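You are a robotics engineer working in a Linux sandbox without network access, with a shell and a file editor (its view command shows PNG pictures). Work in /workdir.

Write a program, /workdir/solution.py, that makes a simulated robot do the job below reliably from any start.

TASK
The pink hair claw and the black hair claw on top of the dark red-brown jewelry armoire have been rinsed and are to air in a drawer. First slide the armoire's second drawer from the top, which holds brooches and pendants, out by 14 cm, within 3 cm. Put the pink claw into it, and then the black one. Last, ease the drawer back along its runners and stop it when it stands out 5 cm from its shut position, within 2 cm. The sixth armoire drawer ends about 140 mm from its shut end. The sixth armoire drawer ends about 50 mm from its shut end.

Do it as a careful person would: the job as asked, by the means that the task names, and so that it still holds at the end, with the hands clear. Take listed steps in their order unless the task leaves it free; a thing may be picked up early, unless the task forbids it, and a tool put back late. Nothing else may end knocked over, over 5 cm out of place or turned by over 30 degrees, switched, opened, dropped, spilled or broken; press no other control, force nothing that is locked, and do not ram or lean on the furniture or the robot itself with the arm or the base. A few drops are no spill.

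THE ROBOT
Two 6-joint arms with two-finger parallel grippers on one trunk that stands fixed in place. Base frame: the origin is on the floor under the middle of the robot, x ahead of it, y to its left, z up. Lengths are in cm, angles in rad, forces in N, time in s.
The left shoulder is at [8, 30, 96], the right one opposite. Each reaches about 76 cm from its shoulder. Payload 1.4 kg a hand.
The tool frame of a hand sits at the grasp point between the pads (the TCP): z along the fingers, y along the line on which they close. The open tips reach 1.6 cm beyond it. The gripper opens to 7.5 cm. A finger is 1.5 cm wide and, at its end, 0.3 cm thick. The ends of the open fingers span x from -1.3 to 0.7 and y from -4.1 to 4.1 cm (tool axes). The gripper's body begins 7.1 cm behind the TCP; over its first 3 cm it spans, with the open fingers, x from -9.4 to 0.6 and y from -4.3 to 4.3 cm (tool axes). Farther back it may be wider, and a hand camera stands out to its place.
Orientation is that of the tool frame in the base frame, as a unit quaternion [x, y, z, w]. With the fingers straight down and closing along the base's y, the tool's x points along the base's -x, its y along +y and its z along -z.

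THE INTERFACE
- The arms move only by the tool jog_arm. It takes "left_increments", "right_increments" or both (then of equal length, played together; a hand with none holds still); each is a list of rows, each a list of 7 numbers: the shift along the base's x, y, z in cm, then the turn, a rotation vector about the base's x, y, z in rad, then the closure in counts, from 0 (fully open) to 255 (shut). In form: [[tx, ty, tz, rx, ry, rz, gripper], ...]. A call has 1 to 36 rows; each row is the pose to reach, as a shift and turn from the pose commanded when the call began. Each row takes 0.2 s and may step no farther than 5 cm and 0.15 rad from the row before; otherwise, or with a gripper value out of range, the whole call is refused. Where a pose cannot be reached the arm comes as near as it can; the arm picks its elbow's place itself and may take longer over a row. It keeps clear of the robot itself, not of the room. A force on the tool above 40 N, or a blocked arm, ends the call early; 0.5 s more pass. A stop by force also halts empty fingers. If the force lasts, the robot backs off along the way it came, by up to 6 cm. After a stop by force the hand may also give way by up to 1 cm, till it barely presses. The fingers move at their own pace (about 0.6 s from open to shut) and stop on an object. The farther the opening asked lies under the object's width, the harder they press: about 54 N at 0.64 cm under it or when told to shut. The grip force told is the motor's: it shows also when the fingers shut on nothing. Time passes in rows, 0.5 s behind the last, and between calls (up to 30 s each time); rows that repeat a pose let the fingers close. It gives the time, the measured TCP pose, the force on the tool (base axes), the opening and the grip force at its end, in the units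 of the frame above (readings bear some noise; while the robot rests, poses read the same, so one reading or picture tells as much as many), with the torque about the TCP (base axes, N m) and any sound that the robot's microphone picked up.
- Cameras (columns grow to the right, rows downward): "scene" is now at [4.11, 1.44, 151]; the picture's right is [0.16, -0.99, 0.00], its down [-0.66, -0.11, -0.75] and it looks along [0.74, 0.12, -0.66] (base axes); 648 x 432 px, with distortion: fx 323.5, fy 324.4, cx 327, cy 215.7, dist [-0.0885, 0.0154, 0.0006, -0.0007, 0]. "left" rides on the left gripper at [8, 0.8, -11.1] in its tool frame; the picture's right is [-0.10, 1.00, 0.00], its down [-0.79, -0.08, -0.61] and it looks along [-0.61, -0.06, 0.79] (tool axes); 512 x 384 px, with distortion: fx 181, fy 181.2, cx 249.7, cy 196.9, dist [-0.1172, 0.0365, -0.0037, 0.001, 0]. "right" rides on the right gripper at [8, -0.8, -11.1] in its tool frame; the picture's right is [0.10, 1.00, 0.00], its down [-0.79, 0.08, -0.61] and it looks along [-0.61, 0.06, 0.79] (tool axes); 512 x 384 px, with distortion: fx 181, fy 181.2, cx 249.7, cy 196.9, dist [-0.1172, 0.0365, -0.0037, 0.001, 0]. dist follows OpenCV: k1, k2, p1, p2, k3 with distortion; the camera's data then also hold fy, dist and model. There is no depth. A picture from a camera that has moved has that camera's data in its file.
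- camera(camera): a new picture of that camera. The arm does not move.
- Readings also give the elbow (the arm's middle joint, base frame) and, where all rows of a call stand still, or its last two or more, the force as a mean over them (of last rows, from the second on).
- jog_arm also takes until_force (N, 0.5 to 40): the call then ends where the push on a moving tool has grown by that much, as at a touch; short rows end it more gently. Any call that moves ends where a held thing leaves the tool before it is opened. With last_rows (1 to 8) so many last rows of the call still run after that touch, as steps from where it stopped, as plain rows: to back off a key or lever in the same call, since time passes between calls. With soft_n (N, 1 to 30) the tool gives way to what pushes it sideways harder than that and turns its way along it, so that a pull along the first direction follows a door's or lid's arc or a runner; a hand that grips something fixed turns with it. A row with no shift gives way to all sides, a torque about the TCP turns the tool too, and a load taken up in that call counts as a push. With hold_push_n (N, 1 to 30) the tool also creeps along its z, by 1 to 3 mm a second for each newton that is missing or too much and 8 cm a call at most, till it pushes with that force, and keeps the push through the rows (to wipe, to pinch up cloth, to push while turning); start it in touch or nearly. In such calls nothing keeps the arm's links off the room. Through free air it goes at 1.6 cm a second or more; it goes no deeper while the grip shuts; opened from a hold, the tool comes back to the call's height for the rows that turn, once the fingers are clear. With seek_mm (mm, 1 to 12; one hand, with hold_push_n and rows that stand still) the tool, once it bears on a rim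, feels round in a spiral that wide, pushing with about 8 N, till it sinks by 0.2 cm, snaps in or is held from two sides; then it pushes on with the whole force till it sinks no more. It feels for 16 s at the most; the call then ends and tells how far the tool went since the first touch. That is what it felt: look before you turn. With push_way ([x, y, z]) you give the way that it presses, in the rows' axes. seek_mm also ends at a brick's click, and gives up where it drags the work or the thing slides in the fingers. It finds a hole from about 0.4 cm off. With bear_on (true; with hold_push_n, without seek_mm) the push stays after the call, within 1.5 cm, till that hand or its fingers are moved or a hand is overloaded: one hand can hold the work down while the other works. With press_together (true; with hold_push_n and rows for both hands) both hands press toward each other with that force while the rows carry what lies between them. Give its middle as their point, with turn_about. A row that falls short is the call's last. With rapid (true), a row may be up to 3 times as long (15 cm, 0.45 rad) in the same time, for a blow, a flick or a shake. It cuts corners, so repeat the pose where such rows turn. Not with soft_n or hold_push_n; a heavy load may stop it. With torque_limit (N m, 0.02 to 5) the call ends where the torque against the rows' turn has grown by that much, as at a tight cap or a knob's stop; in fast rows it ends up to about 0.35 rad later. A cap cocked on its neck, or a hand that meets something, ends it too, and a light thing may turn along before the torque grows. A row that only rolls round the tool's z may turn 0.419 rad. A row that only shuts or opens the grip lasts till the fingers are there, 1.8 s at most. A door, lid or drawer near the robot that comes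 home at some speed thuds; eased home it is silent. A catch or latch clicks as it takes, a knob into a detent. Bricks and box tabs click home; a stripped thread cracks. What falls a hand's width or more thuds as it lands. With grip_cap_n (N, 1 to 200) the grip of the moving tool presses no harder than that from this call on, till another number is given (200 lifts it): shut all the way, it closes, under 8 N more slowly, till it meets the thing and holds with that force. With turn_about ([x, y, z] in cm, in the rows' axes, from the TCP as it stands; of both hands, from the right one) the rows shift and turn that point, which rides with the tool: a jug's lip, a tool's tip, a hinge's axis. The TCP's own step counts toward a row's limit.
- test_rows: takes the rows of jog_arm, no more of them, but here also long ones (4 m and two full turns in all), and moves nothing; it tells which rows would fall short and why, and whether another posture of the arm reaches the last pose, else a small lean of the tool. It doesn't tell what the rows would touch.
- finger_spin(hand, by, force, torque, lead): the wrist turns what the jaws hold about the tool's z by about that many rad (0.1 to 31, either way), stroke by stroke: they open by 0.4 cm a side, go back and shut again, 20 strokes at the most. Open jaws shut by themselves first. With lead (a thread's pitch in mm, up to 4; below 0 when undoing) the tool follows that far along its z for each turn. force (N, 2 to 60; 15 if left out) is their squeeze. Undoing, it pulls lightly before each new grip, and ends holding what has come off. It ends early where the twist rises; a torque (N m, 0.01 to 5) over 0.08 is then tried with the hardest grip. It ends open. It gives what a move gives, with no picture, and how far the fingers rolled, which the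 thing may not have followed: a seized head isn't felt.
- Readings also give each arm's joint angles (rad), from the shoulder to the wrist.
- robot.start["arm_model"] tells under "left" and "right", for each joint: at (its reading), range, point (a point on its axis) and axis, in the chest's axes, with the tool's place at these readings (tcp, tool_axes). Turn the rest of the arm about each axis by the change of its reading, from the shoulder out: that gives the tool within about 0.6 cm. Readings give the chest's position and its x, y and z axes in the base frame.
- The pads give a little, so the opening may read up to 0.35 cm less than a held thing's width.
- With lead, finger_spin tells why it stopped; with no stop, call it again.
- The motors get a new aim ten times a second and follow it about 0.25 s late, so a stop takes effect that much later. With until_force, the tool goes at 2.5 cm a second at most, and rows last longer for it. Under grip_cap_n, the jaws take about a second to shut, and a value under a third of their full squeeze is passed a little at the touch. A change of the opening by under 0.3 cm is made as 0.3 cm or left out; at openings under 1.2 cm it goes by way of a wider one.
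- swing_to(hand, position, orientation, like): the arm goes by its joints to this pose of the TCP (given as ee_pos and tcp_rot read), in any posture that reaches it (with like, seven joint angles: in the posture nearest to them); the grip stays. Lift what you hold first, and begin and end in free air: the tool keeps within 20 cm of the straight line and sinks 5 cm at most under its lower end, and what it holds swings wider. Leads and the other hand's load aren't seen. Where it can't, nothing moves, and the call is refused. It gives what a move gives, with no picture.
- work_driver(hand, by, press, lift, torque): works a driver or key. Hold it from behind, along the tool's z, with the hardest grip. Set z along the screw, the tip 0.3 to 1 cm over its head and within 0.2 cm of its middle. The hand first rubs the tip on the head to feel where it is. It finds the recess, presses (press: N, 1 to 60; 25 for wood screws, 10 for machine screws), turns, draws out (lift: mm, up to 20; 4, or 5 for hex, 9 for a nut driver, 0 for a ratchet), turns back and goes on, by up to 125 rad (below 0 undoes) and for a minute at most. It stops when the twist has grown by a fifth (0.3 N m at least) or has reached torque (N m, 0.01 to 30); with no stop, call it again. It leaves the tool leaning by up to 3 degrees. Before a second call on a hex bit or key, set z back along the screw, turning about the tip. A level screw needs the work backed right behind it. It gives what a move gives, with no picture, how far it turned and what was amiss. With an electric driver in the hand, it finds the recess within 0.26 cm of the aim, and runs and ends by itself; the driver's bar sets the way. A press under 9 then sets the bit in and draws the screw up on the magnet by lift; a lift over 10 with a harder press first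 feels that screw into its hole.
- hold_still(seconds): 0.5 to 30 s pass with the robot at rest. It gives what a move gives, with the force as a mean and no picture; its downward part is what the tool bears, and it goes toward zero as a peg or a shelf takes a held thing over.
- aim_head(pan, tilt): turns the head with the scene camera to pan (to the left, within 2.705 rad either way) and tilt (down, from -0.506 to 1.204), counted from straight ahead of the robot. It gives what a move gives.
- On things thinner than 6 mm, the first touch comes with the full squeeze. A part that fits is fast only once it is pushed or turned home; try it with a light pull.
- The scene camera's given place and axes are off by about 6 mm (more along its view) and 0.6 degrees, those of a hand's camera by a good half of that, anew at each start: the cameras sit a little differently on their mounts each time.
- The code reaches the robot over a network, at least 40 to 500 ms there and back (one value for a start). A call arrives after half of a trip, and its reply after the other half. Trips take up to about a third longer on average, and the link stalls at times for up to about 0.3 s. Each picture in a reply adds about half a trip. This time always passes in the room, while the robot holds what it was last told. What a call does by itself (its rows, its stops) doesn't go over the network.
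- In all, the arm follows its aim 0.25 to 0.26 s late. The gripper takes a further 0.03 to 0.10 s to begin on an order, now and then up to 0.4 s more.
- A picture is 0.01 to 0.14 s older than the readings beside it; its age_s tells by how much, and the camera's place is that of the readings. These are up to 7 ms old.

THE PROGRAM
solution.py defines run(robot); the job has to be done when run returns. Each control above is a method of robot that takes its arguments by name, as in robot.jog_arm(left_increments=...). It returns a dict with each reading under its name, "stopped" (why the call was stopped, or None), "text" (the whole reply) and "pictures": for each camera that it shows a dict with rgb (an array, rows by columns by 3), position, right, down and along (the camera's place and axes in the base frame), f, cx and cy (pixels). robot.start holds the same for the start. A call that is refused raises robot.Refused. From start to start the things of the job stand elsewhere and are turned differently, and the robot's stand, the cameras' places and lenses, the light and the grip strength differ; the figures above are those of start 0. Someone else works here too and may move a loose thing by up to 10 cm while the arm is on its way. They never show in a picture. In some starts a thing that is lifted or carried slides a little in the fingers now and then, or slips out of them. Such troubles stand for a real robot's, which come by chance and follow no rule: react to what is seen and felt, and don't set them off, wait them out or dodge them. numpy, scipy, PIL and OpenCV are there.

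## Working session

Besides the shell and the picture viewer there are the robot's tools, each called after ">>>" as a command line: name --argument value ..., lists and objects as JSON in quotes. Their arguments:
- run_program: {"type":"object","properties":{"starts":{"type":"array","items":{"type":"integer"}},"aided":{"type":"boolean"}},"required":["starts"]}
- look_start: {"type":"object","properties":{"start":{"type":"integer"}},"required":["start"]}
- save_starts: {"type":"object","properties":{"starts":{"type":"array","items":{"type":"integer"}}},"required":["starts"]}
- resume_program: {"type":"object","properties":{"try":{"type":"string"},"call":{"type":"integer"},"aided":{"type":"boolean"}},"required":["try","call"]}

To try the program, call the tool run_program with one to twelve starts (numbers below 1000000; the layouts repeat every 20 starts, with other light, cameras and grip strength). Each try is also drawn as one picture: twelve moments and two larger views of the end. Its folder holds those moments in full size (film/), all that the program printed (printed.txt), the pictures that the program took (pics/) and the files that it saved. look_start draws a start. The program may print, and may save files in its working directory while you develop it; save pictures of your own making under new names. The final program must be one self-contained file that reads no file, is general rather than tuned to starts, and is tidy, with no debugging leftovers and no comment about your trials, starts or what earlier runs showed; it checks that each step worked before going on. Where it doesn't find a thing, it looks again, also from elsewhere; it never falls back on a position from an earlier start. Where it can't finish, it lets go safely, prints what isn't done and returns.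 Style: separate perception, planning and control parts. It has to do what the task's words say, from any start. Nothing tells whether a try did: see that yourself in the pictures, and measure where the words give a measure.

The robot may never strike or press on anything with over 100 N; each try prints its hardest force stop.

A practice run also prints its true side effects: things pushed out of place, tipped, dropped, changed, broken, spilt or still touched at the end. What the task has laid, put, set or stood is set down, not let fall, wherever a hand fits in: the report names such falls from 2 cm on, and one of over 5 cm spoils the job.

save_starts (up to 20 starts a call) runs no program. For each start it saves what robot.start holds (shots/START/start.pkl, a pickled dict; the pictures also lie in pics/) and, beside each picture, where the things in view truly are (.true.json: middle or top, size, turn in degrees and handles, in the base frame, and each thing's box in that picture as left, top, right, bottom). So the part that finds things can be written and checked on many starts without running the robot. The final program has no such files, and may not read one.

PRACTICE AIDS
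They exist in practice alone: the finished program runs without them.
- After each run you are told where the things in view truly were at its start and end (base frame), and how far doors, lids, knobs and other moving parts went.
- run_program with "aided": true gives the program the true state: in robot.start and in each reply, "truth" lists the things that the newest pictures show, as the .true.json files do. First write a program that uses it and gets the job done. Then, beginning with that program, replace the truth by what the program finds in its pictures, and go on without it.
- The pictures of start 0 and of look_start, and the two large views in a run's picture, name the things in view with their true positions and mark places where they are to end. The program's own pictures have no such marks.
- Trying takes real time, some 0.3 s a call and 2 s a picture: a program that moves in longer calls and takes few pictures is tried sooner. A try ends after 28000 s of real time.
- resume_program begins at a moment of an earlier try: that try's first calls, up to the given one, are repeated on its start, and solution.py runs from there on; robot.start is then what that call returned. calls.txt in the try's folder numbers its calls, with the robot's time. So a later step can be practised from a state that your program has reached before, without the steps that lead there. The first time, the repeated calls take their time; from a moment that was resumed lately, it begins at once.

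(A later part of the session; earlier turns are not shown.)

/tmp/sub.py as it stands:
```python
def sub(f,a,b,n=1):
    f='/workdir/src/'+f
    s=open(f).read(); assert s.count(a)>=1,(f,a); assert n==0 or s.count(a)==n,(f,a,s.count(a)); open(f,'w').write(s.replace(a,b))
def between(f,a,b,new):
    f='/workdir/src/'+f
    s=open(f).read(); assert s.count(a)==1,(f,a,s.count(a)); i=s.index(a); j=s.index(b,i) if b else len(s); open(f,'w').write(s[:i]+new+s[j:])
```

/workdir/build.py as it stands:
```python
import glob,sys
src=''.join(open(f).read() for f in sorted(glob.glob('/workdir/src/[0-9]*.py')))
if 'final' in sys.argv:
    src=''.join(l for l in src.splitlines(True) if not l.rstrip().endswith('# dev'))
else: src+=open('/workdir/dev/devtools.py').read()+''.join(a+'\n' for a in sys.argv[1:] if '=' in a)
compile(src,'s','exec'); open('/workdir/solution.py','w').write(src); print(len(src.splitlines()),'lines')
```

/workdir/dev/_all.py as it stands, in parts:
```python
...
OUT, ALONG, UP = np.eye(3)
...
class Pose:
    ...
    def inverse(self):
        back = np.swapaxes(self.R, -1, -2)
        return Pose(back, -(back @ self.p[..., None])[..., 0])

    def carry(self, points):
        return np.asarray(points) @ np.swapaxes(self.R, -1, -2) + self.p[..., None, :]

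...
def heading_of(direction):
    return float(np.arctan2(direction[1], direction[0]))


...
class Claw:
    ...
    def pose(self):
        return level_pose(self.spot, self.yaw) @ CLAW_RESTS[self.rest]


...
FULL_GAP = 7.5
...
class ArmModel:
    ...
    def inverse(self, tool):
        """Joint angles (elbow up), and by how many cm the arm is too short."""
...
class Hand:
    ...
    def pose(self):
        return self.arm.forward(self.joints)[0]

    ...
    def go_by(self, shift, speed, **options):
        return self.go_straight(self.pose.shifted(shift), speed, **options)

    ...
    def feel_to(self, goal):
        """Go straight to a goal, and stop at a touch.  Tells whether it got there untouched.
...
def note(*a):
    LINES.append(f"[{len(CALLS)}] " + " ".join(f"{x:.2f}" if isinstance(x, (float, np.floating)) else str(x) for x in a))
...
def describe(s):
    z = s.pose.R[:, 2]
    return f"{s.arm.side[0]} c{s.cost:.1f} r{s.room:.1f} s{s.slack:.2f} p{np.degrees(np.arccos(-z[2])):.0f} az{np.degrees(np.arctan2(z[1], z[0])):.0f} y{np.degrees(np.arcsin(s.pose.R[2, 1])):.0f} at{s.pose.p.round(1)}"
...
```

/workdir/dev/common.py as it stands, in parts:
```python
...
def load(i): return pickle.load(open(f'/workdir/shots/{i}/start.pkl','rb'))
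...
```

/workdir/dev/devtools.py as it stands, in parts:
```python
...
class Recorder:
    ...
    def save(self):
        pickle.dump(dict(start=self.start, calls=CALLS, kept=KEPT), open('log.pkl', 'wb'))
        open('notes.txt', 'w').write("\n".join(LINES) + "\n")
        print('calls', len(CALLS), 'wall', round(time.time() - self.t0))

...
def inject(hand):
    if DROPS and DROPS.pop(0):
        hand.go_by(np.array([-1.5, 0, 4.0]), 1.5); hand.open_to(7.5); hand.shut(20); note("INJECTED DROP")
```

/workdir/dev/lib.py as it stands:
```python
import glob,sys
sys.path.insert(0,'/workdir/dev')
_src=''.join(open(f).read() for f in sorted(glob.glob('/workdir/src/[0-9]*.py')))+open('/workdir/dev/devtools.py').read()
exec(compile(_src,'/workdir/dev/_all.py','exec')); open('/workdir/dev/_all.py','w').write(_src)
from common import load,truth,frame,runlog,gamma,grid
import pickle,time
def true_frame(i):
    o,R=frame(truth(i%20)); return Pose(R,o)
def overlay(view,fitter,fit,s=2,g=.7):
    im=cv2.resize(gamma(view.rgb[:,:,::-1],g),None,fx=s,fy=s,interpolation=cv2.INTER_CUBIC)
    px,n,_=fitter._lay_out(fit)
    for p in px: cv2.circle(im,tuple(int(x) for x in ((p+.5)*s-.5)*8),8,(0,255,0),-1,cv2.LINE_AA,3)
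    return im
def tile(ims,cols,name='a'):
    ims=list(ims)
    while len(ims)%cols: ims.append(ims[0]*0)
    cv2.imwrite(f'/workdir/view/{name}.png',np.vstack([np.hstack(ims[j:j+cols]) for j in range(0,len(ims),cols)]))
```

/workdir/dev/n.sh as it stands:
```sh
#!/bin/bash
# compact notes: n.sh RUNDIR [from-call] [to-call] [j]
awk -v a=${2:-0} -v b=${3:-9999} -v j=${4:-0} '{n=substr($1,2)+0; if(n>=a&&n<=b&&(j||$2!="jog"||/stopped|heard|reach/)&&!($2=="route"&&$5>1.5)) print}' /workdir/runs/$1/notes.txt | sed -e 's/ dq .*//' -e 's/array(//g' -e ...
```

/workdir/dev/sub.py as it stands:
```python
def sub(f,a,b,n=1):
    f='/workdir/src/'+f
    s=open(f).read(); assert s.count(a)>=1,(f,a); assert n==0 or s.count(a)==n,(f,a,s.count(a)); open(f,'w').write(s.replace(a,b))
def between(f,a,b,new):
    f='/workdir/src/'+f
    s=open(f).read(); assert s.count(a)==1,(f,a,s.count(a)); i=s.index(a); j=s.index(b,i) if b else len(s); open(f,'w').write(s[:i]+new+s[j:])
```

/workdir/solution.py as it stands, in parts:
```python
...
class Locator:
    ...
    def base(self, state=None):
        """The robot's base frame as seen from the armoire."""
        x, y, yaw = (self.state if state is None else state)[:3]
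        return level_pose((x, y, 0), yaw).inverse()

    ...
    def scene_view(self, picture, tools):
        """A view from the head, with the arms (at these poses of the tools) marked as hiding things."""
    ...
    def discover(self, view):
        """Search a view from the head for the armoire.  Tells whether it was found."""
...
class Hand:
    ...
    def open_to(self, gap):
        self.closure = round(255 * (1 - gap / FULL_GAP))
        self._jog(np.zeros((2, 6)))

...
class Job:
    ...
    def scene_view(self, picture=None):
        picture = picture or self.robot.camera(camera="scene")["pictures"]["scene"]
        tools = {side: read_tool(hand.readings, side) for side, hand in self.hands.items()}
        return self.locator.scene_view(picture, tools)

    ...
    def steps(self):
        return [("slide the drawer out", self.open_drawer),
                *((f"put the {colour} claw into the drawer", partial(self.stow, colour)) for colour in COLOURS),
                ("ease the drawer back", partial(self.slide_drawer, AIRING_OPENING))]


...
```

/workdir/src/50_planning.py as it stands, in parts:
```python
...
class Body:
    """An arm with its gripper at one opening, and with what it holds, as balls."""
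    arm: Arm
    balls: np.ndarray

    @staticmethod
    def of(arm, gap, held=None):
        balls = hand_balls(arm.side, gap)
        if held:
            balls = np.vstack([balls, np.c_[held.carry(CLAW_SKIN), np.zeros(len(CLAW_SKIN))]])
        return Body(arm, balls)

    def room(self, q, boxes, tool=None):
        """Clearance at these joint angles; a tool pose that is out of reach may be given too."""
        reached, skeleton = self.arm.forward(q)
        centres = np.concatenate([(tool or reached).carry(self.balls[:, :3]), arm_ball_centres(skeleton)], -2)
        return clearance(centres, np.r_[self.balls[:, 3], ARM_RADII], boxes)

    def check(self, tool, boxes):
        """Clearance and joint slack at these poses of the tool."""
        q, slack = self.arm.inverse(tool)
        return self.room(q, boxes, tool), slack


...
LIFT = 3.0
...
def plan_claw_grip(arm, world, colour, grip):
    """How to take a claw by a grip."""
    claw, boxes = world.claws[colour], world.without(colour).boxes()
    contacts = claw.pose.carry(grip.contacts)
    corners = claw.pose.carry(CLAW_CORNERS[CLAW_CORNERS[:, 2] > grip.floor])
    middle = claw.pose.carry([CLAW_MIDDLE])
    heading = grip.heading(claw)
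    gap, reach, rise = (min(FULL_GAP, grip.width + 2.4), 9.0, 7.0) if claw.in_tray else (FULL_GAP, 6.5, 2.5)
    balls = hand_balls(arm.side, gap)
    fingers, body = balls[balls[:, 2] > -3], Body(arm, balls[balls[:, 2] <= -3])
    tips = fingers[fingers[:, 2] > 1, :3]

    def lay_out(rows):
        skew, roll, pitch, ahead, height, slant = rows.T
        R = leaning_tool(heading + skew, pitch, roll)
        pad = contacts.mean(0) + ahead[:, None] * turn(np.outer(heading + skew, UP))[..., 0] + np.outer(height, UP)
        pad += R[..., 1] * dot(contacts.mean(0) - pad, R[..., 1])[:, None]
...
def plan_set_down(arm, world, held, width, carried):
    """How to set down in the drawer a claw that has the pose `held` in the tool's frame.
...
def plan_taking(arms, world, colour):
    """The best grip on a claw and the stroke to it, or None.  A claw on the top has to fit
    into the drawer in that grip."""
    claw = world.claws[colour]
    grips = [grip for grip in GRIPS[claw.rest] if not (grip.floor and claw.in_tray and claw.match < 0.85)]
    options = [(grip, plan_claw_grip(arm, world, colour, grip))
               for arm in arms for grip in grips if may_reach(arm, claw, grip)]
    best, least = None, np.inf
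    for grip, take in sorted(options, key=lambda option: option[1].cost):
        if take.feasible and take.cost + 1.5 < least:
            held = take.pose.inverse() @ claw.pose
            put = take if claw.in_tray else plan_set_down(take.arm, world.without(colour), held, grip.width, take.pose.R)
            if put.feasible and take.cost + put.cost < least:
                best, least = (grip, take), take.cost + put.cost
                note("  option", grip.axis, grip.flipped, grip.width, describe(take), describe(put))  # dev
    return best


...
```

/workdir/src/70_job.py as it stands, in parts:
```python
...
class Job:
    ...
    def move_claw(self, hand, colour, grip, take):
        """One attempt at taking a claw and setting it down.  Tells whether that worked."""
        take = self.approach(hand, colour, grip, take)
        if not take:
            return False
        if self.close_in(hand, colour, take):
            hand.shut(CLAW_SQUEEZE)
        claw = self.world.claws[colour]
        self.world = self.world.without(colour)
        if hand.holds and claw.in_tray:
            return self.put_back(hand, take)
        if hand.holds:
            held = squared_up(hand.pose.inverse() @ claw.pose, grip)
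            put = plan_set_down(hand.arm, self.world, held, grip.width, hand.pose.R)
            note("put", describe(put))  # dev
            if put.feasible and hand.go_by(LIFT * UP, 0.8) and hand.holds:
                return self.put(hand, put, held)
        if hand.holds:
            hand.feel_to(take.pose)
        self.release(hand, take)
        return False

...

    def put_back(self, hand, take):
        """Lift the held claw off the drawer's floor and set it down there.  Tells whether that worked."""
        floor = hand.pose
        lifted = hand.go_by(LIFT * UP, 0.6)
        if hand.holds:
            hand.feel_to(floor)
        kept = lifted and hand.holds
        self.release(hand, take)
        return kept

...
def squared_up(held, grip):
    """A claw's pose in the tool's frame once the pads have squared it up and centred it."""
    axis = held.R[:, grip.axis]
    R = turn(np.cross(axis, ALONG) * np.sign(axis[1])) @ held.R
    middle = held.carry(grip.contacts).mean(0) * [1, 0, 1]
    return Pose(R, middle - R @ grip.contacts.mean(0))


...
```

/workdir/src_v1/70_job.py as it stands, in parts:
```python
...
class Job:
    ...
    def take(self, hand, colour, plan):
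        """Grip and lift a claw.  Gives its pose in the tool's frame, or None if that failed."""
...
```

```bash
cd /workdir && dev/n.sh 012_start13 36 96
```

```text
[37] hand right 0.86 330 d [-0.11 0.02 -0.08 -0.17 0.04 -0.11] opening 15.44
[38] put r c5.2 r0.9 s0.83 p30 az-137 y16 at[ 6.7 3.3 87.3]
[39] route right room 1.23
[42] jog r 2 [0. 0. 0.] -> [ 6.39 6.24 100.1 ] F [-1. -2. 1.] gap 7.46 0.00 heard: thud
[43] INJECTED DROP
[46] scene 0.89 372 opening 15.48 0.13
[46] rests [('right', 3.0, 0.35), (' side', 2.1, 0.21), (' down', 2.8, 0.35)]
[46] found pink [([-24.7, -12.6, 103.1]), 3.49, 'upright', 0.35, 1.0)]
[46] rests [('right', 8.4, 0.69), (' side', 7.7, 0.66), (' down', 6.6, 0.67)]
[46] rests [('right', 1.9, 0.33), (' side', 2.0, 0.3), (' down', 1.8, 0.27)]
[46] found black [([-12.4, -4.5, 103.1]), 1.25, 'upright', 0.69, 1.0), ([-32.7, -16. , 103.1]), 3.54, 'upright', 0.33, 0.71)]
[46] look r c3.0 r3.4 s0.21 p22 az-103 y22 at[ 3.6 -1.2 105.6]
[48] hand right 0.78 496 d [-0.16 0.32 -0.05 0.23 -0. -0.03] opening 15.51
[48] rests [('right', 10.5, 0.83), (' side', 9.2, 0.86), (' down', 7.9, 0.77), ('s end', 7.5, 0.78), ('aning', 8.0, 0.79)]
[48] found pink [([-0.7, 0.4, 84.1]), 1.57, 'upright', 0.83, 1.0)]
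[50] scene 0.90 371 opening 15.45 0.13
[50] rests [('right', 8.5, 0.71), (' side', 7.8, 0.67), (' down', 6.7, 0.67)]
[50] rests [('right', 1.7, 0.28), (' side', 1.8, 0.28), (' down', 1.6, 0.24)]
[50] found black [([-12.6, -4.6, 103.1]), 1.22, 'upright', 0.71, 1.0), ([-32.8, -16.1, 103.1]), 3.54, 'upright', 0.28, 0.72)]
[50] option 1 False 3.10 r c2.2 r0.6 s0.12 p49 az-112 y0 at[-12.2 -3.7 105.1] r c4.3 r1.0 s0.88 p35 az-145 y11 at[ 5.7 4.6 87.5]
[53] hand right 0.93 176 d [-0.01 0.19 -0.04 -0.11 -0.6 -0.35] opening 15.59
[53] refined [-0.05 0.17 -0.06] 2.54 0.70 1.00
[53] take r c2.3 r0.6 s0.12 p49 az-110 y-0 at[-12.3 -3.5 105.1]
[55] hand right 0.95 164 d [-0.14 0.03 -0.08 0. -0.19 -0.22] opening 15.47
[55] refined [-0.1 0.07 -0.06] 0.08 0.78 0.89
[58] hand right 0.84 131 d [ 0.03 -0.18 -0.07 0.03 0.13 0.11] opening 15.38
[58] refined [ 0.06 -0.02 -0.02] 0.55 0.76 0.80
[61] hand right 0.95 100 d [-0.07 0.05 -0.04 0.01 -0.1 -0.22] opening 15.45
[62] put r c4.3 r1.0 s1.18 p53 az-122 y-18 at[ 1.2 -9.1 86.5]
[66] jog r 2 [0. 0. 0.] -> [ 2.88 -9.43 98.84] F [-1. -0. 1.] gap 7.49 0.00 heard: thud
[67] INJECTED DROP
[68] route right room 1.44
[70] scene 0.90 374 opening 15.48 0.13
[70] rests [('right', 2.0, 0.33), (' side', 2.2, 0.33), (' down', 1.9, 0.27)]
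[70] found black [([-32.7, -16.1, 103.1]), 3.54, 'upright', 0.33, 0.71)]
[70] look r c2.9 r3.4 s0.16 p21 az-108 y21 at[ 3.1 -1.8 106.1]
[72] hand right 0.82 512 d [ 0.28 0.04 0.17 -0.17 0.52 0.97] opening 15.50
[72] rests [('right', 9.9, 0.79), (' side', 8.5, 0.8), (' down', 6.7, 0.66), ('s end', 6.4, 0.66), ('aning', 7.3, 0.72)]
[72] found pink [([-0.7, 0.4, 84.1]), 1.49, 'upright', 0.79, 1.0)]
[72] rests [('right', 9.2, 0.73), (' side', 6.5, 0.64), (' down', 5.9, 0.57), ('s end', 5.1, 0.59), ('aning', 6.1, 0.62)]
[72] found black [([ 0.8, -8. , 84.1]), 1.89, 'upright', 0.73, 1.0)]
[72] option 0 False 6.00 l c8.8 r0.4 s0.30 p44 az-172 y-1 at[ 2.6 -7.7 86.4] l c8.8 r0.4 s0.30 p44 az-172 y-1 at[ 2.6 -7.7 86.4]
[76] hand left 0.87 403 d [ 0.16 0.33 0.71 -0.93 0.42 -0.01] opening 15.27
[76] refined [-0.3 -0.35 0.17] 2.92 0.71 0.81
[76] take l c11.4 r0.2 s0.31 p45 az-172 y-1 at[ 2.3 -8. 86.4]
[78] hand left 0.79 402 d [ 0.09 0.25 0.09 -0.29 -0.38 0.12] opening 15.33
[78] refined [ 0.02 -0.01 -0. ] -0.03 0.04 0.10
[83] hand left 0.81 270 d [-0.13 -0.18 -0.14 0.35 0.09 0.25] opening 15.18
[83] refined [0. 0. 0.] 0.00 0.00 0.00
[84] jog l 9 [ 1.89 -1.45 -2.89] -> [ 2.97 -8.01 86.34] F [ 8. -8. 0.] gap 7.49 0.00 stopped in row 9 (left hand): the force on the tool changed by as much as was asked; the commanded pose now lies on
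[85] hand left 0.56 103 d [ 0.12 0.39 -0.12 -0.36 -0.31 -0.91] opening 15.31
[88] route left room 1.02
[90] scene 0.89 372 opening 15.55 0.13
[90] rests [('right', 1.9, 0.32), (' side', 2.2, 0.33), (' down', 1.8, 0.27)]
[90] found black [([-33.2, -16.1, 103.1]), 6.19, 'on its side', 0.33, 0.65)]
[90] look r c2.8 r3.4 s0.14 p20 az-102 y20 at[ 3.8 -1.2 105.4]
[92] hand right 0.77 515 d [ 0. 0.01 -0.05 0.03 0.16 -0. ] opening 15.60
[92] rests [('right', 10.3, 0.81), (' side', 8.8, 0.82), (' down', 7.4, 0.72), ('s end', 6.8, 0.7), ('aning', 7.4, 0.74)]
[92] found pink [([-0.7, 0.5, 84.1]), 1.55, 'upright', 0.81, 1.0)]
[92] rests [('right', 11.0, 0.87), (' side', 8.3, 0.75), (' down', 7.0, 0.66), ('s end', 6.1, 0.67), ('aning', 7.4, 0.74)]
[92] found black [([-1.9, -6.7, 84.1]), 2.37, 'upright', 0.87, 1.0)]
[92] knob l c0.6 r1.2 s0.26 p79 az-179 y3 at[15.7 -0. 87.4]
[96] hand left 0.85 462 d [ 0.21 -0.78 -0.15 0.42 -0.13 0.03] opening 15.41
```

```bash
cd /workdir && python3 - <<'E'
s=open('dev/devtools.py').read()
s=s.replace("hand.go_by(np.array([-1.5, 0, 4.0]), 1.5);","hand.go_by(np.array([0.0, 0, -1.0]), 1.5);")
open('dev/devtools.py','w').write(s)
E
python3 build.py "DROPS=[1,1]"
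```

```text
1734 lines
```

>>> run_program --starts '[10]' --aided true

```text
start 10: the program ran to its end; ended at 326 s after 119 calls; force stops 0; side effects: claw was dropped, not set down; hair claw was let fall 6 cm into its place; picture: runs/013_start10/film.png
truly, at the start (base frame, cm): sixth armoire drawer middle [66.4, 28.5, 86.4], slid to 0.0 (shut 0.0, open 20.0); hair claw middle [56.4, 47.2, 105.2], turned 4.0 degrees; hair claw middle [63.7, 13.2, 105.2], turned -17.0 degrees; deodorant stick cap middle [64.2, -32.9, 82.1], turned -98.0 degrees; body mist bottle cap middle [64.0, -40.8, 79.9], turned -90.0 degrees; deodorant stick middle [64.2, -32.9, 74.7], turned -98.0 degrees; body mist bottle middle [64.0, -40.8, 73.0], turned -90.0 degrees; scrunchie middle [68.3, -31.2, 104.1]; face wash tube middle [29.8, 62.7, 81.7], turned -60.0 degrees; antacid bottle middle [65.0, -46.4, 74.4], turned -100.0 degrees; pink hair claw jaw middle [56.6, 45.5, 104.4], turned to -0.0 degrees (shut 0.0, open 45.0); toner bottle cap middle [65.5, -53.5, 84.0], turned -90.0 degrees; glass dish middle [68.0, -23.3, 68.7], turned -90.0 degrees; foot soak box middle [73.0, -39.3, 75.9], turned -96.0 degrees; top armoire drawer middle [67.5, 28.6, 93.9], slid to 0.0 (shut 0.0, open 20.0); fifth armoire drawer middle [66.4, 28.5, 77.0], slid to 0.0 (shut 0.0, open 20.0)
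truly, at the end (base frame, cm): sixth armoire drawer middle [61.2, 28.2, 86.4], slid to 5.28 (shut 0.0, open 20.0); hair claw middle [55.3, 37.8, 87.1], turned -33.0 degrees; black hair claw jaw middle [54.6, 39.6, 87.1], turned to -0.0 degrees (shut 0.0, open 45.0); face wash tube middle [29.8, 62.7, 81.7], turned -60.0 degrees
truly, parts that move: sixth armoire drawer slides from 0 (shut) to 200 (open) mm: 0 at the start, 0 to 157.4 on the way, 52.8 at the end; pink hair claw jaw turns from 0 (shut) to 45 (open) degrees: -0 at the start, -0 to -0 on the way, -0 at the end; top armoire drawer slides from 0 (shut) to 200 (open) mm: 0 at the start, 0 to 0 on the way, 0 at the end; fifth armoire drawer slides from 0 (shut) to 200 (open) mm: 0 at the start, 0 to 0 on the way, 0 at the end; black hair claw jaw turns from 0 (shut) to 45 (open) degrees: -0 at the start, -0 to 0.3 on the way, -0 at the end; armoire lid turns from 0 (shut) to 88 (open) degrees: -0 at the start, -0 to -0 on the way, -0 at the end; fourth armoire drawer slides from 0 (shut) to 200 (open) mm: 0 at the start, 0 to 0 on the way, 0 at the end; third armoire drawer slides from 0 (shut) to 200 (open) mm: 0 at the start, 0 to 0 on the way, 0 at the end
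calls 119 wall 576
```

```bash
cd /workdir && dev/n.sh 013_start10 36 104 | grep -v rests | cut -c1-150; cd dev; cat > tr.py <<'E'
import pickle,sys,numpy as np
from lib import *
L=pickle.load(open(f'/workdir/runs/{sys.argv[1]}/log.pkl','rb')); i=int(sys.argv[1].split('start')[1]); T=true_frame(i).inverse(); last={}
for n,(name,kw,r) in enumerate(L['calls']):
    o=[]
    for t in r.get('truth',[]):
        if t['name']=='hair claw' or 'claw jaw' in t['name'] and 0: o.append((tuple(T.carry([t['centre']])[0].round(1)),round((t.get('yaw') or 0)+np.degrees(heading_of(T.R[:,0])))%360))
    if o and o!=last: print(n+1,name,o); last=o
E
python3 tr.py 013_start10 | tail -22
```

```text
[40] INJECTED DROP
[43] scene 0.87 346 opening 15.84 0.15
[43] found pink [([-25.1, -12.7, 103.1]), 0.36, 'upright', 0.26, 1.0)]
[43] found black [([ -9.5, 15.9, 103.1]), -0.31, 'upright', 0.69, 1.0), ([-33. , -16.3, 103.1]), 3.52, 'upright', 0.25, 0.64)]
[43] look l c6.3 r6.0 s0.19 p16 az138 y-10 at[ 9.2 -0.6 104.4]
[45] hand left 0.74 392 d [ 0.19 0.41 0.24 0.12 0.96 -0.4 ] opening 15.96
[45] found pink [([ 7.2, 3.5, 84.1]), -0.0, 'upright', 0.7, 1.0)]
[45] option 1 False 3.10 l c5.7 r0.4 s0.56 p18 az-179 y0 at[ 8.3 3.5 86.5] l c5.7 r0.4 s0.56 p18 az-179 y0 at[ 8.3 3.5 86.5]
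[48] hand left 0.85 435 d [-0.13 0.06 0.07 -0.18 -0.15 -0.35] opening 15.64
[48] refined [ 0.19 -1.15 -0.12] 7.55 0.14 0.34
[48] take l c5.8 r0.4 s0.54 p18 az-178 y0 at[ 8.3 3.5 86.5]
[50] hand left 0.79 482 d [ 0.18 0.35 -0.06 -0.46 -0.19 0.03] opening 15.85
[50] refined [ 0.17 -0.12 -0.13] -0.08 -0.08 0.27
[52] hand left 0.83 469 d [-0.04 -0.02 -0.08 -0.11 0.01 0.36] opening 15.70
[52] refined [ 0.09 -0.03 -0.07] -0.24 -0.00 0.00
[55] hand left 0.70 384 d [ 0.09 0.05 -0.01 0.06 -0.18 -0.06] opening 15.66
[60] look l c6.0 r5.9 s0.24 p23 az126 y-10 at[ 9.1 -4.3 103.9]
[62] hand left 0.86 333 d [ 0.06 -0.1 0.21 0.11 0.41 0.01] opening 16.02
[62] found pink [([ 7.3, 4.4, 84.1]), 0.03, 'on its side', 0.86, 1.0)]
[64] scene 0.85 348 opening 15.86 0.15
[64] found black [([ -9.3, 15.9, 103.1]), -0.28, 'upright', 0.68, 1.0), ([-33.7, -16.2, 103.1]), 6.4, 'on its side', 0.23, 0.58)]
[64] option 1 False 3.10 l c2.5 r0.6 s0.12 p54 az163 y-0 at[ -8.4 15.6 105. ] l c2.1 r1.2 s0.96 p43 az167 y-11 at[ 3.8 -5.2 87.1]
[67] hand left 0.76 169 d [-0.04 -0.64 -0.14 -0.55 -0.05 0.05] opening 15.86
[67] refined [ 0.07 -0.42 0.13] -6.35 0.75 0.94
[67] take l c2.5 r0.6 s0.12 p53 az158 y0 at[ -8.3 15.1 105. ]
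[69] hand left 0.88 172 d [-0.57 0.79 -0.54 0.18 0.83 -0.87] opening 15.86
[69] refined [ 0.12 0.26 -0.08] 0.42 0.64 0.79
[73] hand left 0.88 170 d [-0. 0.08 0.06 0.19 0.16 -0.34] opening 15.86
[73] refined [ 0. 0.07 -0.08] -0.30 0.66 0.71
[75] hand left 0.83 157 d [ 0.02 0.04 0.03 0.06 -0.04 -0.21] opening 15.86
[76] put l c2.0 r1.2 s0.96 p44 az166 y-12 at[ 3.8 -5.1 87.2]
[81] INJECTED DROP
[84] scene 0.88 346 opening 15.84 0.15
[84] found black [([-33.1, -16.2, 103.1]), 3.52, 'upright', 0.28, 0.64)]
[84] look l c6.0 r6.0 s0.20 p22 az130 y-10 at[ 9.3 -3.5 104.1]
[86] hand left 0.76 377 d [ 0.59 -0.52 0.47 0.2 -0.5 0.85] opening 15.93
[86] found pink [([ 7.2, 4. , 84.1]), 3.46, 'upright', 0.68, 1.0)]
[86] found black [([ 6.8, -10.5, 84.1]), 1.85, 'on its end', 0.56, 1.0)]
[86] option 2 False 4.30 l c7.6 r0.6 s0.49 p23 az-136 y11 at[ 8. -9.6 88.4] l c7.6 r0.6 s0.49 p23 az-136 y11 at[ 8. -9.6 88.4]
[89] hand left 0.82 450 d [-0.35 0.25 0. -0.01 -0.21 0.23] opening 15.60
[89] refined [-0.13 0.14 -0.09] -23.00 0.61 0.76
[89] take l c8.5 r0.6 s0.55 p23 az-146 y15 at[ 7.1 -9.8 88.4]
[91] hand left 0.78 427 d [ 0.13 0.33 0.08 -0.6 0.43 0.52] opening 15.60
[91] refined [ 0. 0.04 -0.04] -0.74 0.48 0.66
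[94] hand left 0.73 387 d [ 0.01 0.08 0.05 0.07 -0.15 -0.37] opening 15.56
[94] refined [ 0.01 -0.02 -0.01] 0.57 0.46 0.51
[96] hand left 0.76 332 d [ 0.02 0.02 0.02 -0. -0.25 -0.03] opening 15.48
[101] look l c6.0 r6.0 s0.24 p23 az126 y-10 at[ 9.2 -4.2 103.9]
[103] hand left 0.83 350 d [ 0.12 0.03 0.17 -0.11 0.33 0.17] opening 16.01
[103] found pink [([ 7.4, 4.1, 84.1]), 0.25, 'upright', 0.68, 1.0)]
[103] found black [([ 8. , -11.8, 84.1]), 1.27, 'upright', 0.48, 1.0)]
[103] knob l c2.7 r1.2 s0.19 p60 az156 y-36 at[16.1 -0.1 87.9]
[104] route left room 0.06
48 camera [((-9.5, 14.9, 105.2), 159)]
62 camera [((7.6, 3.7, 84.8), 178), ((-9.5, 14.9, 105.2), 159)]
67 camera [((-9.5, 14.9, 105.2), 159)]
76 jog_arm [((-9.6, 14.6, 105.2), 159)]
77 jog_arm [((-9.4, 14.6, 108.1), 159)]
78 jog_arm [((7.3, -8.1, 95.9), 178)]
79 jog_arm [((7.3, -8.1, 95.3), 178)]
80 jog_arm [((7.2, -9.7, 87.1), 237)]
81 jog_arm [((7.2, -9.7, 87.1), 98)]
86 camera [((7.6, 3.7, 84.8), 178), ((7.2, -9.7, 87.1), 98)]
94 camera [((7.2, -9.7, 87.1), 98)]
95 jog_arm [((7.2, -9.7, 87.1), 231)]
97 jog_arm [((7.6, -9.3, 87.2), 92)]
98 jog_arm [((7.9, -9.3, 89.0), 99)]
99 jog_arm [((7.6, -9.4, 87.6), 89)]
100 jog_arm [((7.6, -10.3, 87.1), 144)]
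103 camera [((7.6, 3.7, 84.8), 178), ((7.6, -10.3, 87.1), 144)]
106 camera [((7.6, -10.3, 87.1), 144)]
112 jog_arm [((7.6, -10.3, 87.1), 133)]
113 jog_arm [((-2.8, -10.2, 87.1), 133)]
114 camera [((-2.8, -10.2, 87.1), 132)]
116 jog_arm [((-2.8, -10.2, 87.1), 143)]
```

```bash
cd /workdir && dev/n.sh 013_start10 53 60 1 | grep jog | cut -c1-170;  dev/n.sh 013_start10 95 101 1 | grep jog | cut -c1-170; dev/n.sh 013_start10 36 40 1 | grep jog | cut -c1-170; dev/n.sh 013_start10 77 81 1 | grep jog | cut -c1-170; cd dev; python3 tr.py 013_start10 | head -14 | tail -9
```

```text
[53] jog l 9 [ 0.68 -0.03 -3.7 ] -> [ 8.19 3.55 86.77] F [-0. -0. 2.] gap 5.46 0.20 
[54] jog l 3 [-0.13 0.03 -0.23] -> [ 8.18 3.56 86.53] F [ 1. -0. 2.] gap 5.46 0.10 
[56] jog l 6 [0. 0. 0.] -> [ 8.17 3.61 86.34] F [-0. -1. 1.] gap 4.19 16.20 
[57] jog l 7 [ 0.03 -0.01 3. ] -> [ 8.38 3.52 88.2 ] F [ 1. 0. -4.] gap 4.19 15.90 
[58] jog l 6 [ 0.2 -0.06 -1.87] -> [ 8.3 3.56 87.22] F [ 2. -1. 0.] gap 4.19 16.10 
[59] jog l 2 [0. 0. 0.] -> [ 8.27 3.6 87.19] F [ 4. -1. 1.] gap 5.49 0.00 
[60] jog l 11 [-1.32 -0.22 8.2 ] -> [ 9.85 3.39 94.54] F [-0. 1. -2.] gap 5.49 0.10 
[95] jog l 10 [ 1. 1.02 -3.96] -> [ 7.05 -9.72 88.4 ] F [ 0. -2. 2.] gap 6.69 0.00 
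[97] jog l 6 [0. 0. 0.] -> [ 6.99 -9.64 88.19] F [-1. -0. 1.] gap 3.20 16.50 
[98] jog l 7 [0.04 0. 2.99] -> [ 7.29 -9.62 90.12] F [-2. 1. -2.] gap 3.18 17.00 
[99] jog l 6 [ 0.27 0.04 -1.93] -> [ 7.01 -9.71 88.68] F [ 1. -0. -0.] gap 3.18 17.40 
[100] jog l 2 [0. 0. 0.] -> [ 7.02 -9.7 88.69] F [ 2. 1. -1.] gap 6.69 0.10 
[101] jog l 11 [-2.28 -2.09 8.04] -> [ 9.53 -8.07 96.2 ] F [-1. 1. -2.] gap 6.69 0.10 
[36] jog l 6 [0.04 0.02 3.02] -> [ -3.91 -18.94 107.83] F [-5. -2. -4.] gap 3.12 15.30 
[37] jog l 28 [-10.26 -26.45 -12.2 ] -> [ 7.7 6.95 96.14] F [-0. 2. 1.] gap 3.10 17.00 
[38] jog l 3 [-0.01 0. -1. ] -> [ 7.71 7. 95.2 ] F [1. 0. 1.] gap 3.10 16.90 
[39] jog l 2 [0. 0. 0.] -> [ 7.72 7.01 95.19] F [-0. 2. 1.] gap 7.50 0.00 
[40] jog l 6 [0. 0. 0.] -> [ 7.66 7. 95.04] F [-2. 2. 0.] gap 0.00 0.00 
[77] jog l 6 [-0.05 0.01 2.98] -> [ -8.21 15.27 107.76] F [-12. 3. -7.] gap 3.15 17.10 
[78] jog l 29 [-18.41 20.35 -11.27] -> [ 8.33 -7.04 95.98] F [ 2. -1. 2.] gap 3.15 17.10 
[79] jog l 3 [ 0.01 0. -1. ] -> [ 8.3 -7.05 95.31] F [ 0. -2. 2.] gap 3.15 18.30 
[80] jog l 2 [0. 0. 0.] -> [ 8.24 -7.01 95.27] F [ 0. -1. 0.] gap 7.50 0.00 
[81] jog l 6 [0. 0. 0.] -> [ 8.2 -7. 95.16] F [-3. -2. 0.] gap 0.02 0.00 
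39 jog_arm [((7.5, 2.6, 84.8), 178), ((-9.5, 14.9, 105.2), 159)]
48 camera [((-9.5, 14.9, 105.2), 159)]
62 camera [((7.6, 3.7, 84.8), 178), ((-9.5, 14.9, 105.2), 159)]
67 camera [((-9.5, 14.9, 105.2), 159)]
76 jog_arm [((-9.6, 14.6, 105.2), 159)]
77 jog_arm [((-9.4, 14.6, 108.1), 159)]
78 jog_arm [((7.3, -8.1, 95.9), 178)]
79 jog_arm [((7.3, -8.1, 95.3), 178)]
80 jog_arm [((7.2, -9.7, 87.1), 237)]
```

```bash
cd /workdir/dev && python3 - <<'E'
from sub import *
between('70_job.py','        if hand.holds and claw.in_tray:','        if hand.holds:\n            hand.feel_to(take.pose)','''        if hand.holds and hand.gap > 0.55 * grip.width:
            held = squared_up(hand.pose.inverse() @ claw.pose, grip)
            put = plan_set_down(hand.arm, self.world, held, max(hand.gap, grip.width), hand.pose.R)
            note("put", describe(put))  # dev
            if put.feasible and hand.go_by(LIFT * UP, 0.8) and hand.holds:
                return self.put(hand, put, held)
''')
between('70_job.py','    def put_back(','    @staticmethod','')
sub('50_planning.py','put = take if claw.in_tray else plan_set_down(','put = plan_set_down(')
sub('50_planning.py','''    gap, reach, rise = (min(FULL_GAP, grip.width + 2.4), 9.0, 7.0) if claw.in_tray else (FULL_GAP, 6.5, 2.5)
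''','''    gap, reach, rise = FULL_GAP, 6.5, 2.5
    if claw.in_tray:
        gap, reach, rise = min(FULL_GAP, max(grip.width + 2.2, 6.0)), 9.0, 7.0
''')
E
cd ..; python3 build.py "DROPS=[1,0,1]"
```

```text
1724 lines
```

>>> run_program --starts '[10]' --aided true

```text
start 10: the program ran to its end; ended at 373 s after 132 calls; force stops 0; side effects: claw was dropped, not set down; claw was dropped, not set down; hair claw was let fall 6 cm into its place; hair claw was let fall 9 cm into its place; picture: runs/014_start10/film.png
truly, at the start (base frame, cm): sixth armoire drawer middle [66.4, 28.5, 86.4], slid to 0.0 (shut 0.0, open 20.0); hair claw middle [56.4, 47.2, 105.2], turned 4.0 degrees; hair claw middle [63.7, 13.2, 105.2], turned -17.0 degrees; deodorant stick cap middle [64.2, -32.9, 82.1], turned -98.0 degrees; body mist bottle cap middle [64.0, -40.8, 79.9], turned -90.0 degrees; deodorant stick middle [64.2, -32.9, 74.7], turned -98.0 degrees; body mist bottle middle [64.0, -40.8, 73.0], turned -90.0 degrees; scrunchie middle [68.3, -31.2, 104.1]; face wash tube middle [29.8, 62.7, 81.7], turned -60.0 degrees; antacid bottle middle [65.0, -46.4, 74.4], turned -100.0 degrees; pink hair claw jaw middle [56.6, 45.5, 104.4], turned to -0.0 degrees (shut 0.0, open 45.0); toner bottle cap middle [65.5, -53.5, 84.0], turned -90.0 degrees; glass dish middle [68.0, -23.3, 68.7], turned -90.0 degrees; foot soak box middle [73.0, -39.3, 75.9], turned -96.0 degrees; top armoire drawer middle [67.5, 28.6, 93.9], slid to 0.0 (shut 0.0, open 20.0); fifth armoire drawer middle [66.4, 28.5, 77.0], slid to 0.0 (shut 0.0, open 20.0)
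truly, at the end (base frame, cm): sixth armoire drawer middle [61.3, 28.2, 86.4], slid to 5.13 (shut 0.0, open 20.0); hair claw middle [59.0, 23.5, 86.2], turned 7.0 degrees; hair claw middle [59.6, 32.4, 86.5], turned -101.0 degrees; face wash tube middle [29.8, 62.7, 81.7], turned -60.0 degrees
truly, parts that move: sixth armoire drawer slides from 0 (shut) to 200 (open) mm: 0 at the start, 0 to 160.7 on the way, 51.3 at the end; pink hair claw jaw turns from 0 (shut) to 45 (open) degrees: -0 at the start, -0 to -0 on the way, -0 at the end; top armoire drawer slides from 0 (shut) to 200 (open) mm: 0 at the start, 0 to 0 on the way, 0 at the end; fifth armoire drawer slides from 0 (shut) to 200 (open) mm: 0 at the start, 0 to 0 on the way, 0 at the end; black hair claw jaw turns from 0 (shut) to 45 (open) degrees: -0 at the start, -0 to -0 on the way, -0 at the end; armoire lid turns from 0 (shut) to 88 (open) degrees: -0 at the start, -0 to -0 on the way, -0 at the end; fourth armoire drawer slides from 0 (shut) to 200 (open) mm: 0 at the start, 0 to 0 on the way, 0 at the end; third armoire drawer slides from 0 (shut) to 200 (open) mm: 0 at the start, 0 to 0 on the way, 0 at the end
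calls 132 wall 732
```

```bash
cd /workdir && dev/n.sh 014_start10 36 118 | grep -v -e rests -e " hand " -e scene -e look | cut -c1-150; cd dev; python3 tr.py 014_start10 | sed -n '5,60p' | grep jog | cut -c1-90
```

```text
[40] INJECTED DROP
[43] found pink [([-25.3, -12.9, 103.1]), 3.49, 'upright', 0.25, 1.0)]
[43] found black [([ -9.5, 15.8, 103.1]), -0.26, 'upright', 0.7, 1.0), ([-33.2, -16.3, 103.1]), 3.52, 'upright', 0.24, 0.63)]
[45] found pink [([ 6.2, 5.4, 84.1]), 0.66, 'upright', 0.7, 1.0)]
[45] option 1 False 3.10 l c15.6 r0.2 s0.57 p26 az-152 y0 at[ 5.8 5.3 86.5] l c2.0 r1.3 s0.73 p37 az-158 y16 at[ 4.4 4.8 87.5]
[48] refined [ 0.03 -0.01 0.01] -2.29 0.63 0.52
[48] take l c14.8 r0.2 s0.59 p26 az-155 y0 at[ 5.9 5.3 86.5]
[50] refined [ 0. -0. -0.01] -0.30 0.43 0.41
[52] refined [ 0.08 -0.03 -0.06] -0.28 -0.01 0.03
[58] put l c2.5 r1.4 s0.85 p39 az-162 y14 at[ 3.9 5.1 87.1]
[59] route left room 0.00
[68] found pink [([ 5.2, 5.4, 84.1]), 0.08, 'upright', 0.9, 1.0)]
[70] found black [([ -9.5, 15.8, 103.1]), -0.25, 'upright', 0.7, 1.0), ([-33.1, -16.3, 103.1]), 3.52, 'upright', 0.25, 0.64)]
[70] option 1 False 3.10 l c2.5 r0.6 s0.12 p54 az165 y-0 at[ -8.5 15.6 105. ] l c2.1 r1.2 s0.94 p43 az167 y-11 at[ 4. -5.1 87.1]
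[73] refined [ 0.04 0.04 -0.17] -4.79 0.81 0.96
[73] take l c2.5 r0.6 s0.12 p53 az160 y0 at[ -8.5 15.5 105. ]
[75] refined [ 0.06 0.08 -0.13] -1.47 0.67 0.83
[79] refined [-0. 0.03 -0.07] -1.44 0.72 0.71
[82] put l c4.9 r1.1 s0.77 p42 az136 y17 at[ 2.3 -6.4 87.1]
[87] INJECTED DROP
[90] found black [([-33.1, -16.3, 103.1]), 3.54, 'upright', 0.28, 0.63)]
[92] found pink [([ 5.2, 5.4, 84.1]), 0.03, 'upright', 0.95, 1.0)]
[92] found black [([ 6.7, -3. , 84.1]), 1.2, 'on its side', 0.69, 1.0)]
[92] option 0 False 6.00 l c6.2 r0.6 s0.62 p20 az170 y-0 at[ 7.7 -3.2 86.9] l c2.2 r1.3 s0.98 p38 az-173 y7 at[ 4. -2.4 87.6]
[95] refined [ 0.09 0. -0.05] 1.47 0.30 0.31
[95] take l c6.2 r0.6 s0.62 p20 az170 y-0 at[ 7.7 -3.2 86.9]
[97] refined [ 0.1 -0.05 -0.1 ] 0.15 0.16 0.18
[100] refined [0. 0. 0.] 0.00 -0.00 0.00
[104] put l c3.1 r1.2 s0.91 p39 az152 y-23 at[ 4.6 -4.5 87.5]
[105] route left room 1.15
[115] found pink [([ 5. , 5.3, 84.1]), 3.22, 'upright', 0.92, 1.0)]
[115] found black [([ 3.4, -4.2, 84.1]), 1.31, 'on its side', 0.64, 1.0)]
[115] knob l c9.3 r0.5 s0.11 p65 az-175 y23 at[16.5 -0.1 87.8]
[116] route left room 0.00
39 jog_arm [((7.0, 4.6, 86.2), 220), ((-9.5, 14.9, 105.2), 159)]
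58 jog_arm [((7.4, 5.0, 86.2), 204), ((-9.5, 14.9, 105.2), 159)]
59 jog_arm [((7.8, 4.8, 86.8), 204), ((-9.5, 14.9, 105.2), 159)]
60 jog_arm [((9.7, 6.1, 97.0), 178), ((-9.5, 14.9, 105.2), 159)]
62 jog_arm [((7.2, 5.6, 91.9), 177), ((-9.5, 14.9, 105.2), 159)]
64 jog_arm [((5.8, 4.5, 87.2), 178), ((-9.5, 14.9, 105.2), 159)]
65 jog_arm [((5.4, 4.2, 86.2), 183), ((-9.5, 14.9, 105.2), 159)]
82 jog_arm [((5.4, 4.2, 86.2), 183), ((-9.5, 14.9, 105.2), 158)]
83 jog_arm [((5.4, 4.2, 86.2), 183), ((-9.1, 14.8, 108.4), 158)]
84 jog_arm [((5.4, 4.2, 86.2), 183), ((5.4, -7.6, 97.2), 122)]
85 jog_arm [((5.4, 4.2, 86.2), 183), ((5.4, -7.6, 96.2), 122)]
86 jog_arm [((5.4, 4.2, 86.2), 183), ((7.3, -3.8, 86.6), 68)]
87 jog_arm [((5.4, 4.2, 86.2), 183), ((7.4, -3.4, 86.5), 70)]
104 jog_arm [((5.4, 4.2, 86.2), 183), ((7.4, -3.5, 86.5), 70)]
105 jog_arm [((5.4, 4.2, 86.2), 183), ((7.7, -3.5, 88.5), 70)]
106 jog_arm [((5.4, 4.2, 86.2), 183), ((8.7, -8.3, 96.9), 82)]
108 jog_arm [((5.4, 4.2, 86.2), 183), ((6.5, -6.9, 92.2), 82)]
109 jog_arm [((5.4, 4.2, 86.2), 183), ((6.7, -6.7, 91.6), 82)]
111 jog_arm [((5.4, 4.2, 86.2), 183), ((4.5, -5.0, 87.6), 81)]
112 jog_arm [((5.4, 4.2, 86.2), 183), ((4.2, -4.5, 86.5), 75)]
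125 jog_arm [((-5.0, 4.3, 86.2), 183), ((-6.2, -4.5, 86.5), 75)]
127 jog_arm [((-5.5, 4.3, 86.2), 183), ((-6.7, -4.5, 86.5), 75)]
```

```bash
cd /workdir && sed -n '40,56p' runs/008_start13/calls.txt | cut -c1-150; dev/n.sh 008_start13 44 52 1 | cut -c1-180; cd dev; python3 tr.py 008_start13 | cut -c1-100 | sed -n '3,12p'; python3 - <<'E'
import pickle
L=pickle.load(open('/workdir/runs/009_start13/log.pkl','rb')) if __import__('os').path.exists('/workdir/runs/009_start13/log.pkl') else None
print(L and list(L['start'].keys()))
import os; print(os.listdir('/workdir/runs/009_start13'))
E
```

```text
36 jog_arm [((-6.0, 10.1, 108.2), 300), ((-11.5, -5.0, 105.2), 251)]
37 jog_arm [((5.7, 5.0, 84.8), 198), ((-11.5, -5.0, 105.2), 251)]
None
['film', 'calls.txt', 'solution.py', 'printed.txt', 'pics', 'film.png']
```

```bash
cd /workdir && tail -8 runs/008_start13/calls.txt | cut -c1-150; cat >> dev/devtools.py <<'E'

RESUME = None
_run = run
def run(robot):
    if not RESUME: return _run(robot)
    import base64, zlib
    first = pickle.loads(zlib.decompress(base64.b64decode(RESUME['start'])))
    robot = Recorder(robot); now = robot.start; robot.start = first
    job = Job(robot)
    try:
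        job.locator.discover(job.scene_view(first['pictures']['scene'])); job.world.robot_base = job.locator.base()
        r = robot.hold_still(seconds=0.5)
        for h in job.hands.values(): h.readings = r
        job.world.opening = RESUME['opening']; job.stowed = RESUME.get('stowed', [])
        for s, g in RESUME.get('gaps', {}).items(): job.hands[s].open_to(g)
        for name, step in job.steps()[RESUME['step']:]: step()
    finally:
        robot.save()
E
cat > dev/resume.py <<'E'
import sys,pickle,zlib,base64,subprocess
L=pickle.load(open(f'/workdir/runs/{sys.argv[1]}/log.pkl','rb')); s={k:v for k,v in L['start'].items() if k!='truth'}
d=eval(sys.argv[2]); d['start']=base64.b64encode(zlib.compress(pickle.dumps(s))).decode()
subprocess.run(['python3','/workdir/build.py']+sys.argv[3:]); open('/workdir/solution.py','a').write(f'RESUME={d!r}\n')
E
python3 dev/resume.py 008_start13 "dict(opening=15.3,step=1,gaps={'right':5.0})"; ls -la solution.py
```

```text
32 84.2 s jog_arm
33 85.4 s jog_arm
34 85.6 s camera
35 89.9 s jog_arm
36 91.8 s jog_arm
37 98.8 s jog_arm
38 102.8 s jog_arm
39 102.9 s camera
1741 lines
-rw-r--r-- 1 agent agent 2171005 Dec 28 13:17 solution.py
```

>>> resume_program --try "008_start13" --call 37 --aided true

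```text
start 13: the program ran to its end; ended at 280 s after 71 calls; force stops 0; side effects: none; picture: runs/015_start13/film.png
truly, at the start (base frame, cm): sixth armoire drawer middle [60.1, -26.8, 86.4], slid to 0.0 (shut 0.0, open 20.0); hair claw middle [47.7, -29.6, 105.2], turned 79.0 degrees; hair claw middle [61.9, -22.0, 105.2], turned 30.0 degrees; scrunchie middle [45.4, 34.6, 73.6]; round hairbrush middle [58.6, 30.7, 79.2], turned -135.0 degrees; witch hazel bottle cap middle [58.6, 37.3, 82.2], turned -105.0 degrees; face wash tube middle [58.3, 23.3, 81.7], turned -105.0 degrees; witch hazel bottle middle [58.6, 37.3, 77.5], turned -105.0 degrees; pink hair claw jaw middle [49.4, -29.9, 104.4], turned to -0.0 degrees (shut 0.0, open 45.0); shower caddy middle [63.1, 29.0, 80.7], turned -93.0 degrees; blue lotion bottle pump middle [67.9, 29.2, 86.8], slid to -0.0 (shut 0.0, open 1.2); green bubble bath bottle flip top middle [67.5, 21.8, 83.0], turned to -0.0 degrees (shut 0.0, open 150.0); micellar water bottle cap middle [68.5, 36.2, 83.6], turned -105.0 degrees; lotion bottle middle [67.9, 28.8, 78.3], turned -93.0 degrees; bubble bath bottle middle [67.6, 21.8, 77.5], turned -93.0 degrees; micellar water bottle middle [68.5, 36.2, 78.3], turned -105.0 degrees
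truly, at the end (base frame, cm): sixth armoire drawer middle [56.2, -23.4, 86.4], slid to 5.19 (shut 0.0, open 20.0); hair claw middle [53.1, -24.9, 86.2], turned 18.0 degrees; hair claw middle [62.7, -16.8, 86.8], turned -34.0 degrees; scrunchie middle [19.1, -70.4, 104.1]; cologne bottle cap middle [61.1, -47.3, 116.6], turned -127.0 degrees; cologne bottle middle [61.1, -47.3, 110.0], turned -127.0 degrees; brooch middle [48.1, -28.3, 84.5], turned 91.0 degrees; armoire lid middle [64.3, -30.7, 102.2], turned to -0.0 degrees (shut 0.0, open 88.0); back scrubber middle [28.3, -82.7, 114.5], turned -125.0 degrees
truly, parts that move: sixth armoire drawer slides from 0 (shut) to 200 (open) mm: 0 at the start, 0 to 152.8 on the way, 51.9 at the end; pink hair claw jaw turns from 0 (shut) to 45 (open) degrees: -0 at the start, -0 to -0 on the way, -0 at the end; blue lotion bottle pump slides from 0 (shut) to 12 (open) mm: -0 at the start, -0 to -0 on the way, -0 at the end; green bubble bath bottle flip top turns from 0 (shut) to 150 (open) degrees: -0 at the start, -0 to -0 on the way, -0 at the end; black hair claw jaw turns from 0 (shut) to 45 (open) degrees: -0 at the start, -0 to -0 on the way, -0 at the end; armoire lid turns from 0 (shut) to 88 (open) degrees: -0 at the start, -0 to -0 on the way, -0 at the end; top armoire drawer slides from 0 (shut) to 200 (open) mm: 0 at the start, 0 to 0 on the way, 0 at the end; hair oil bottle button slides from 0 (shut) to 4 (open) mm: -0 at the start, -0 to -0 on the way, -0 at the end
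calls 71 wall 360
```

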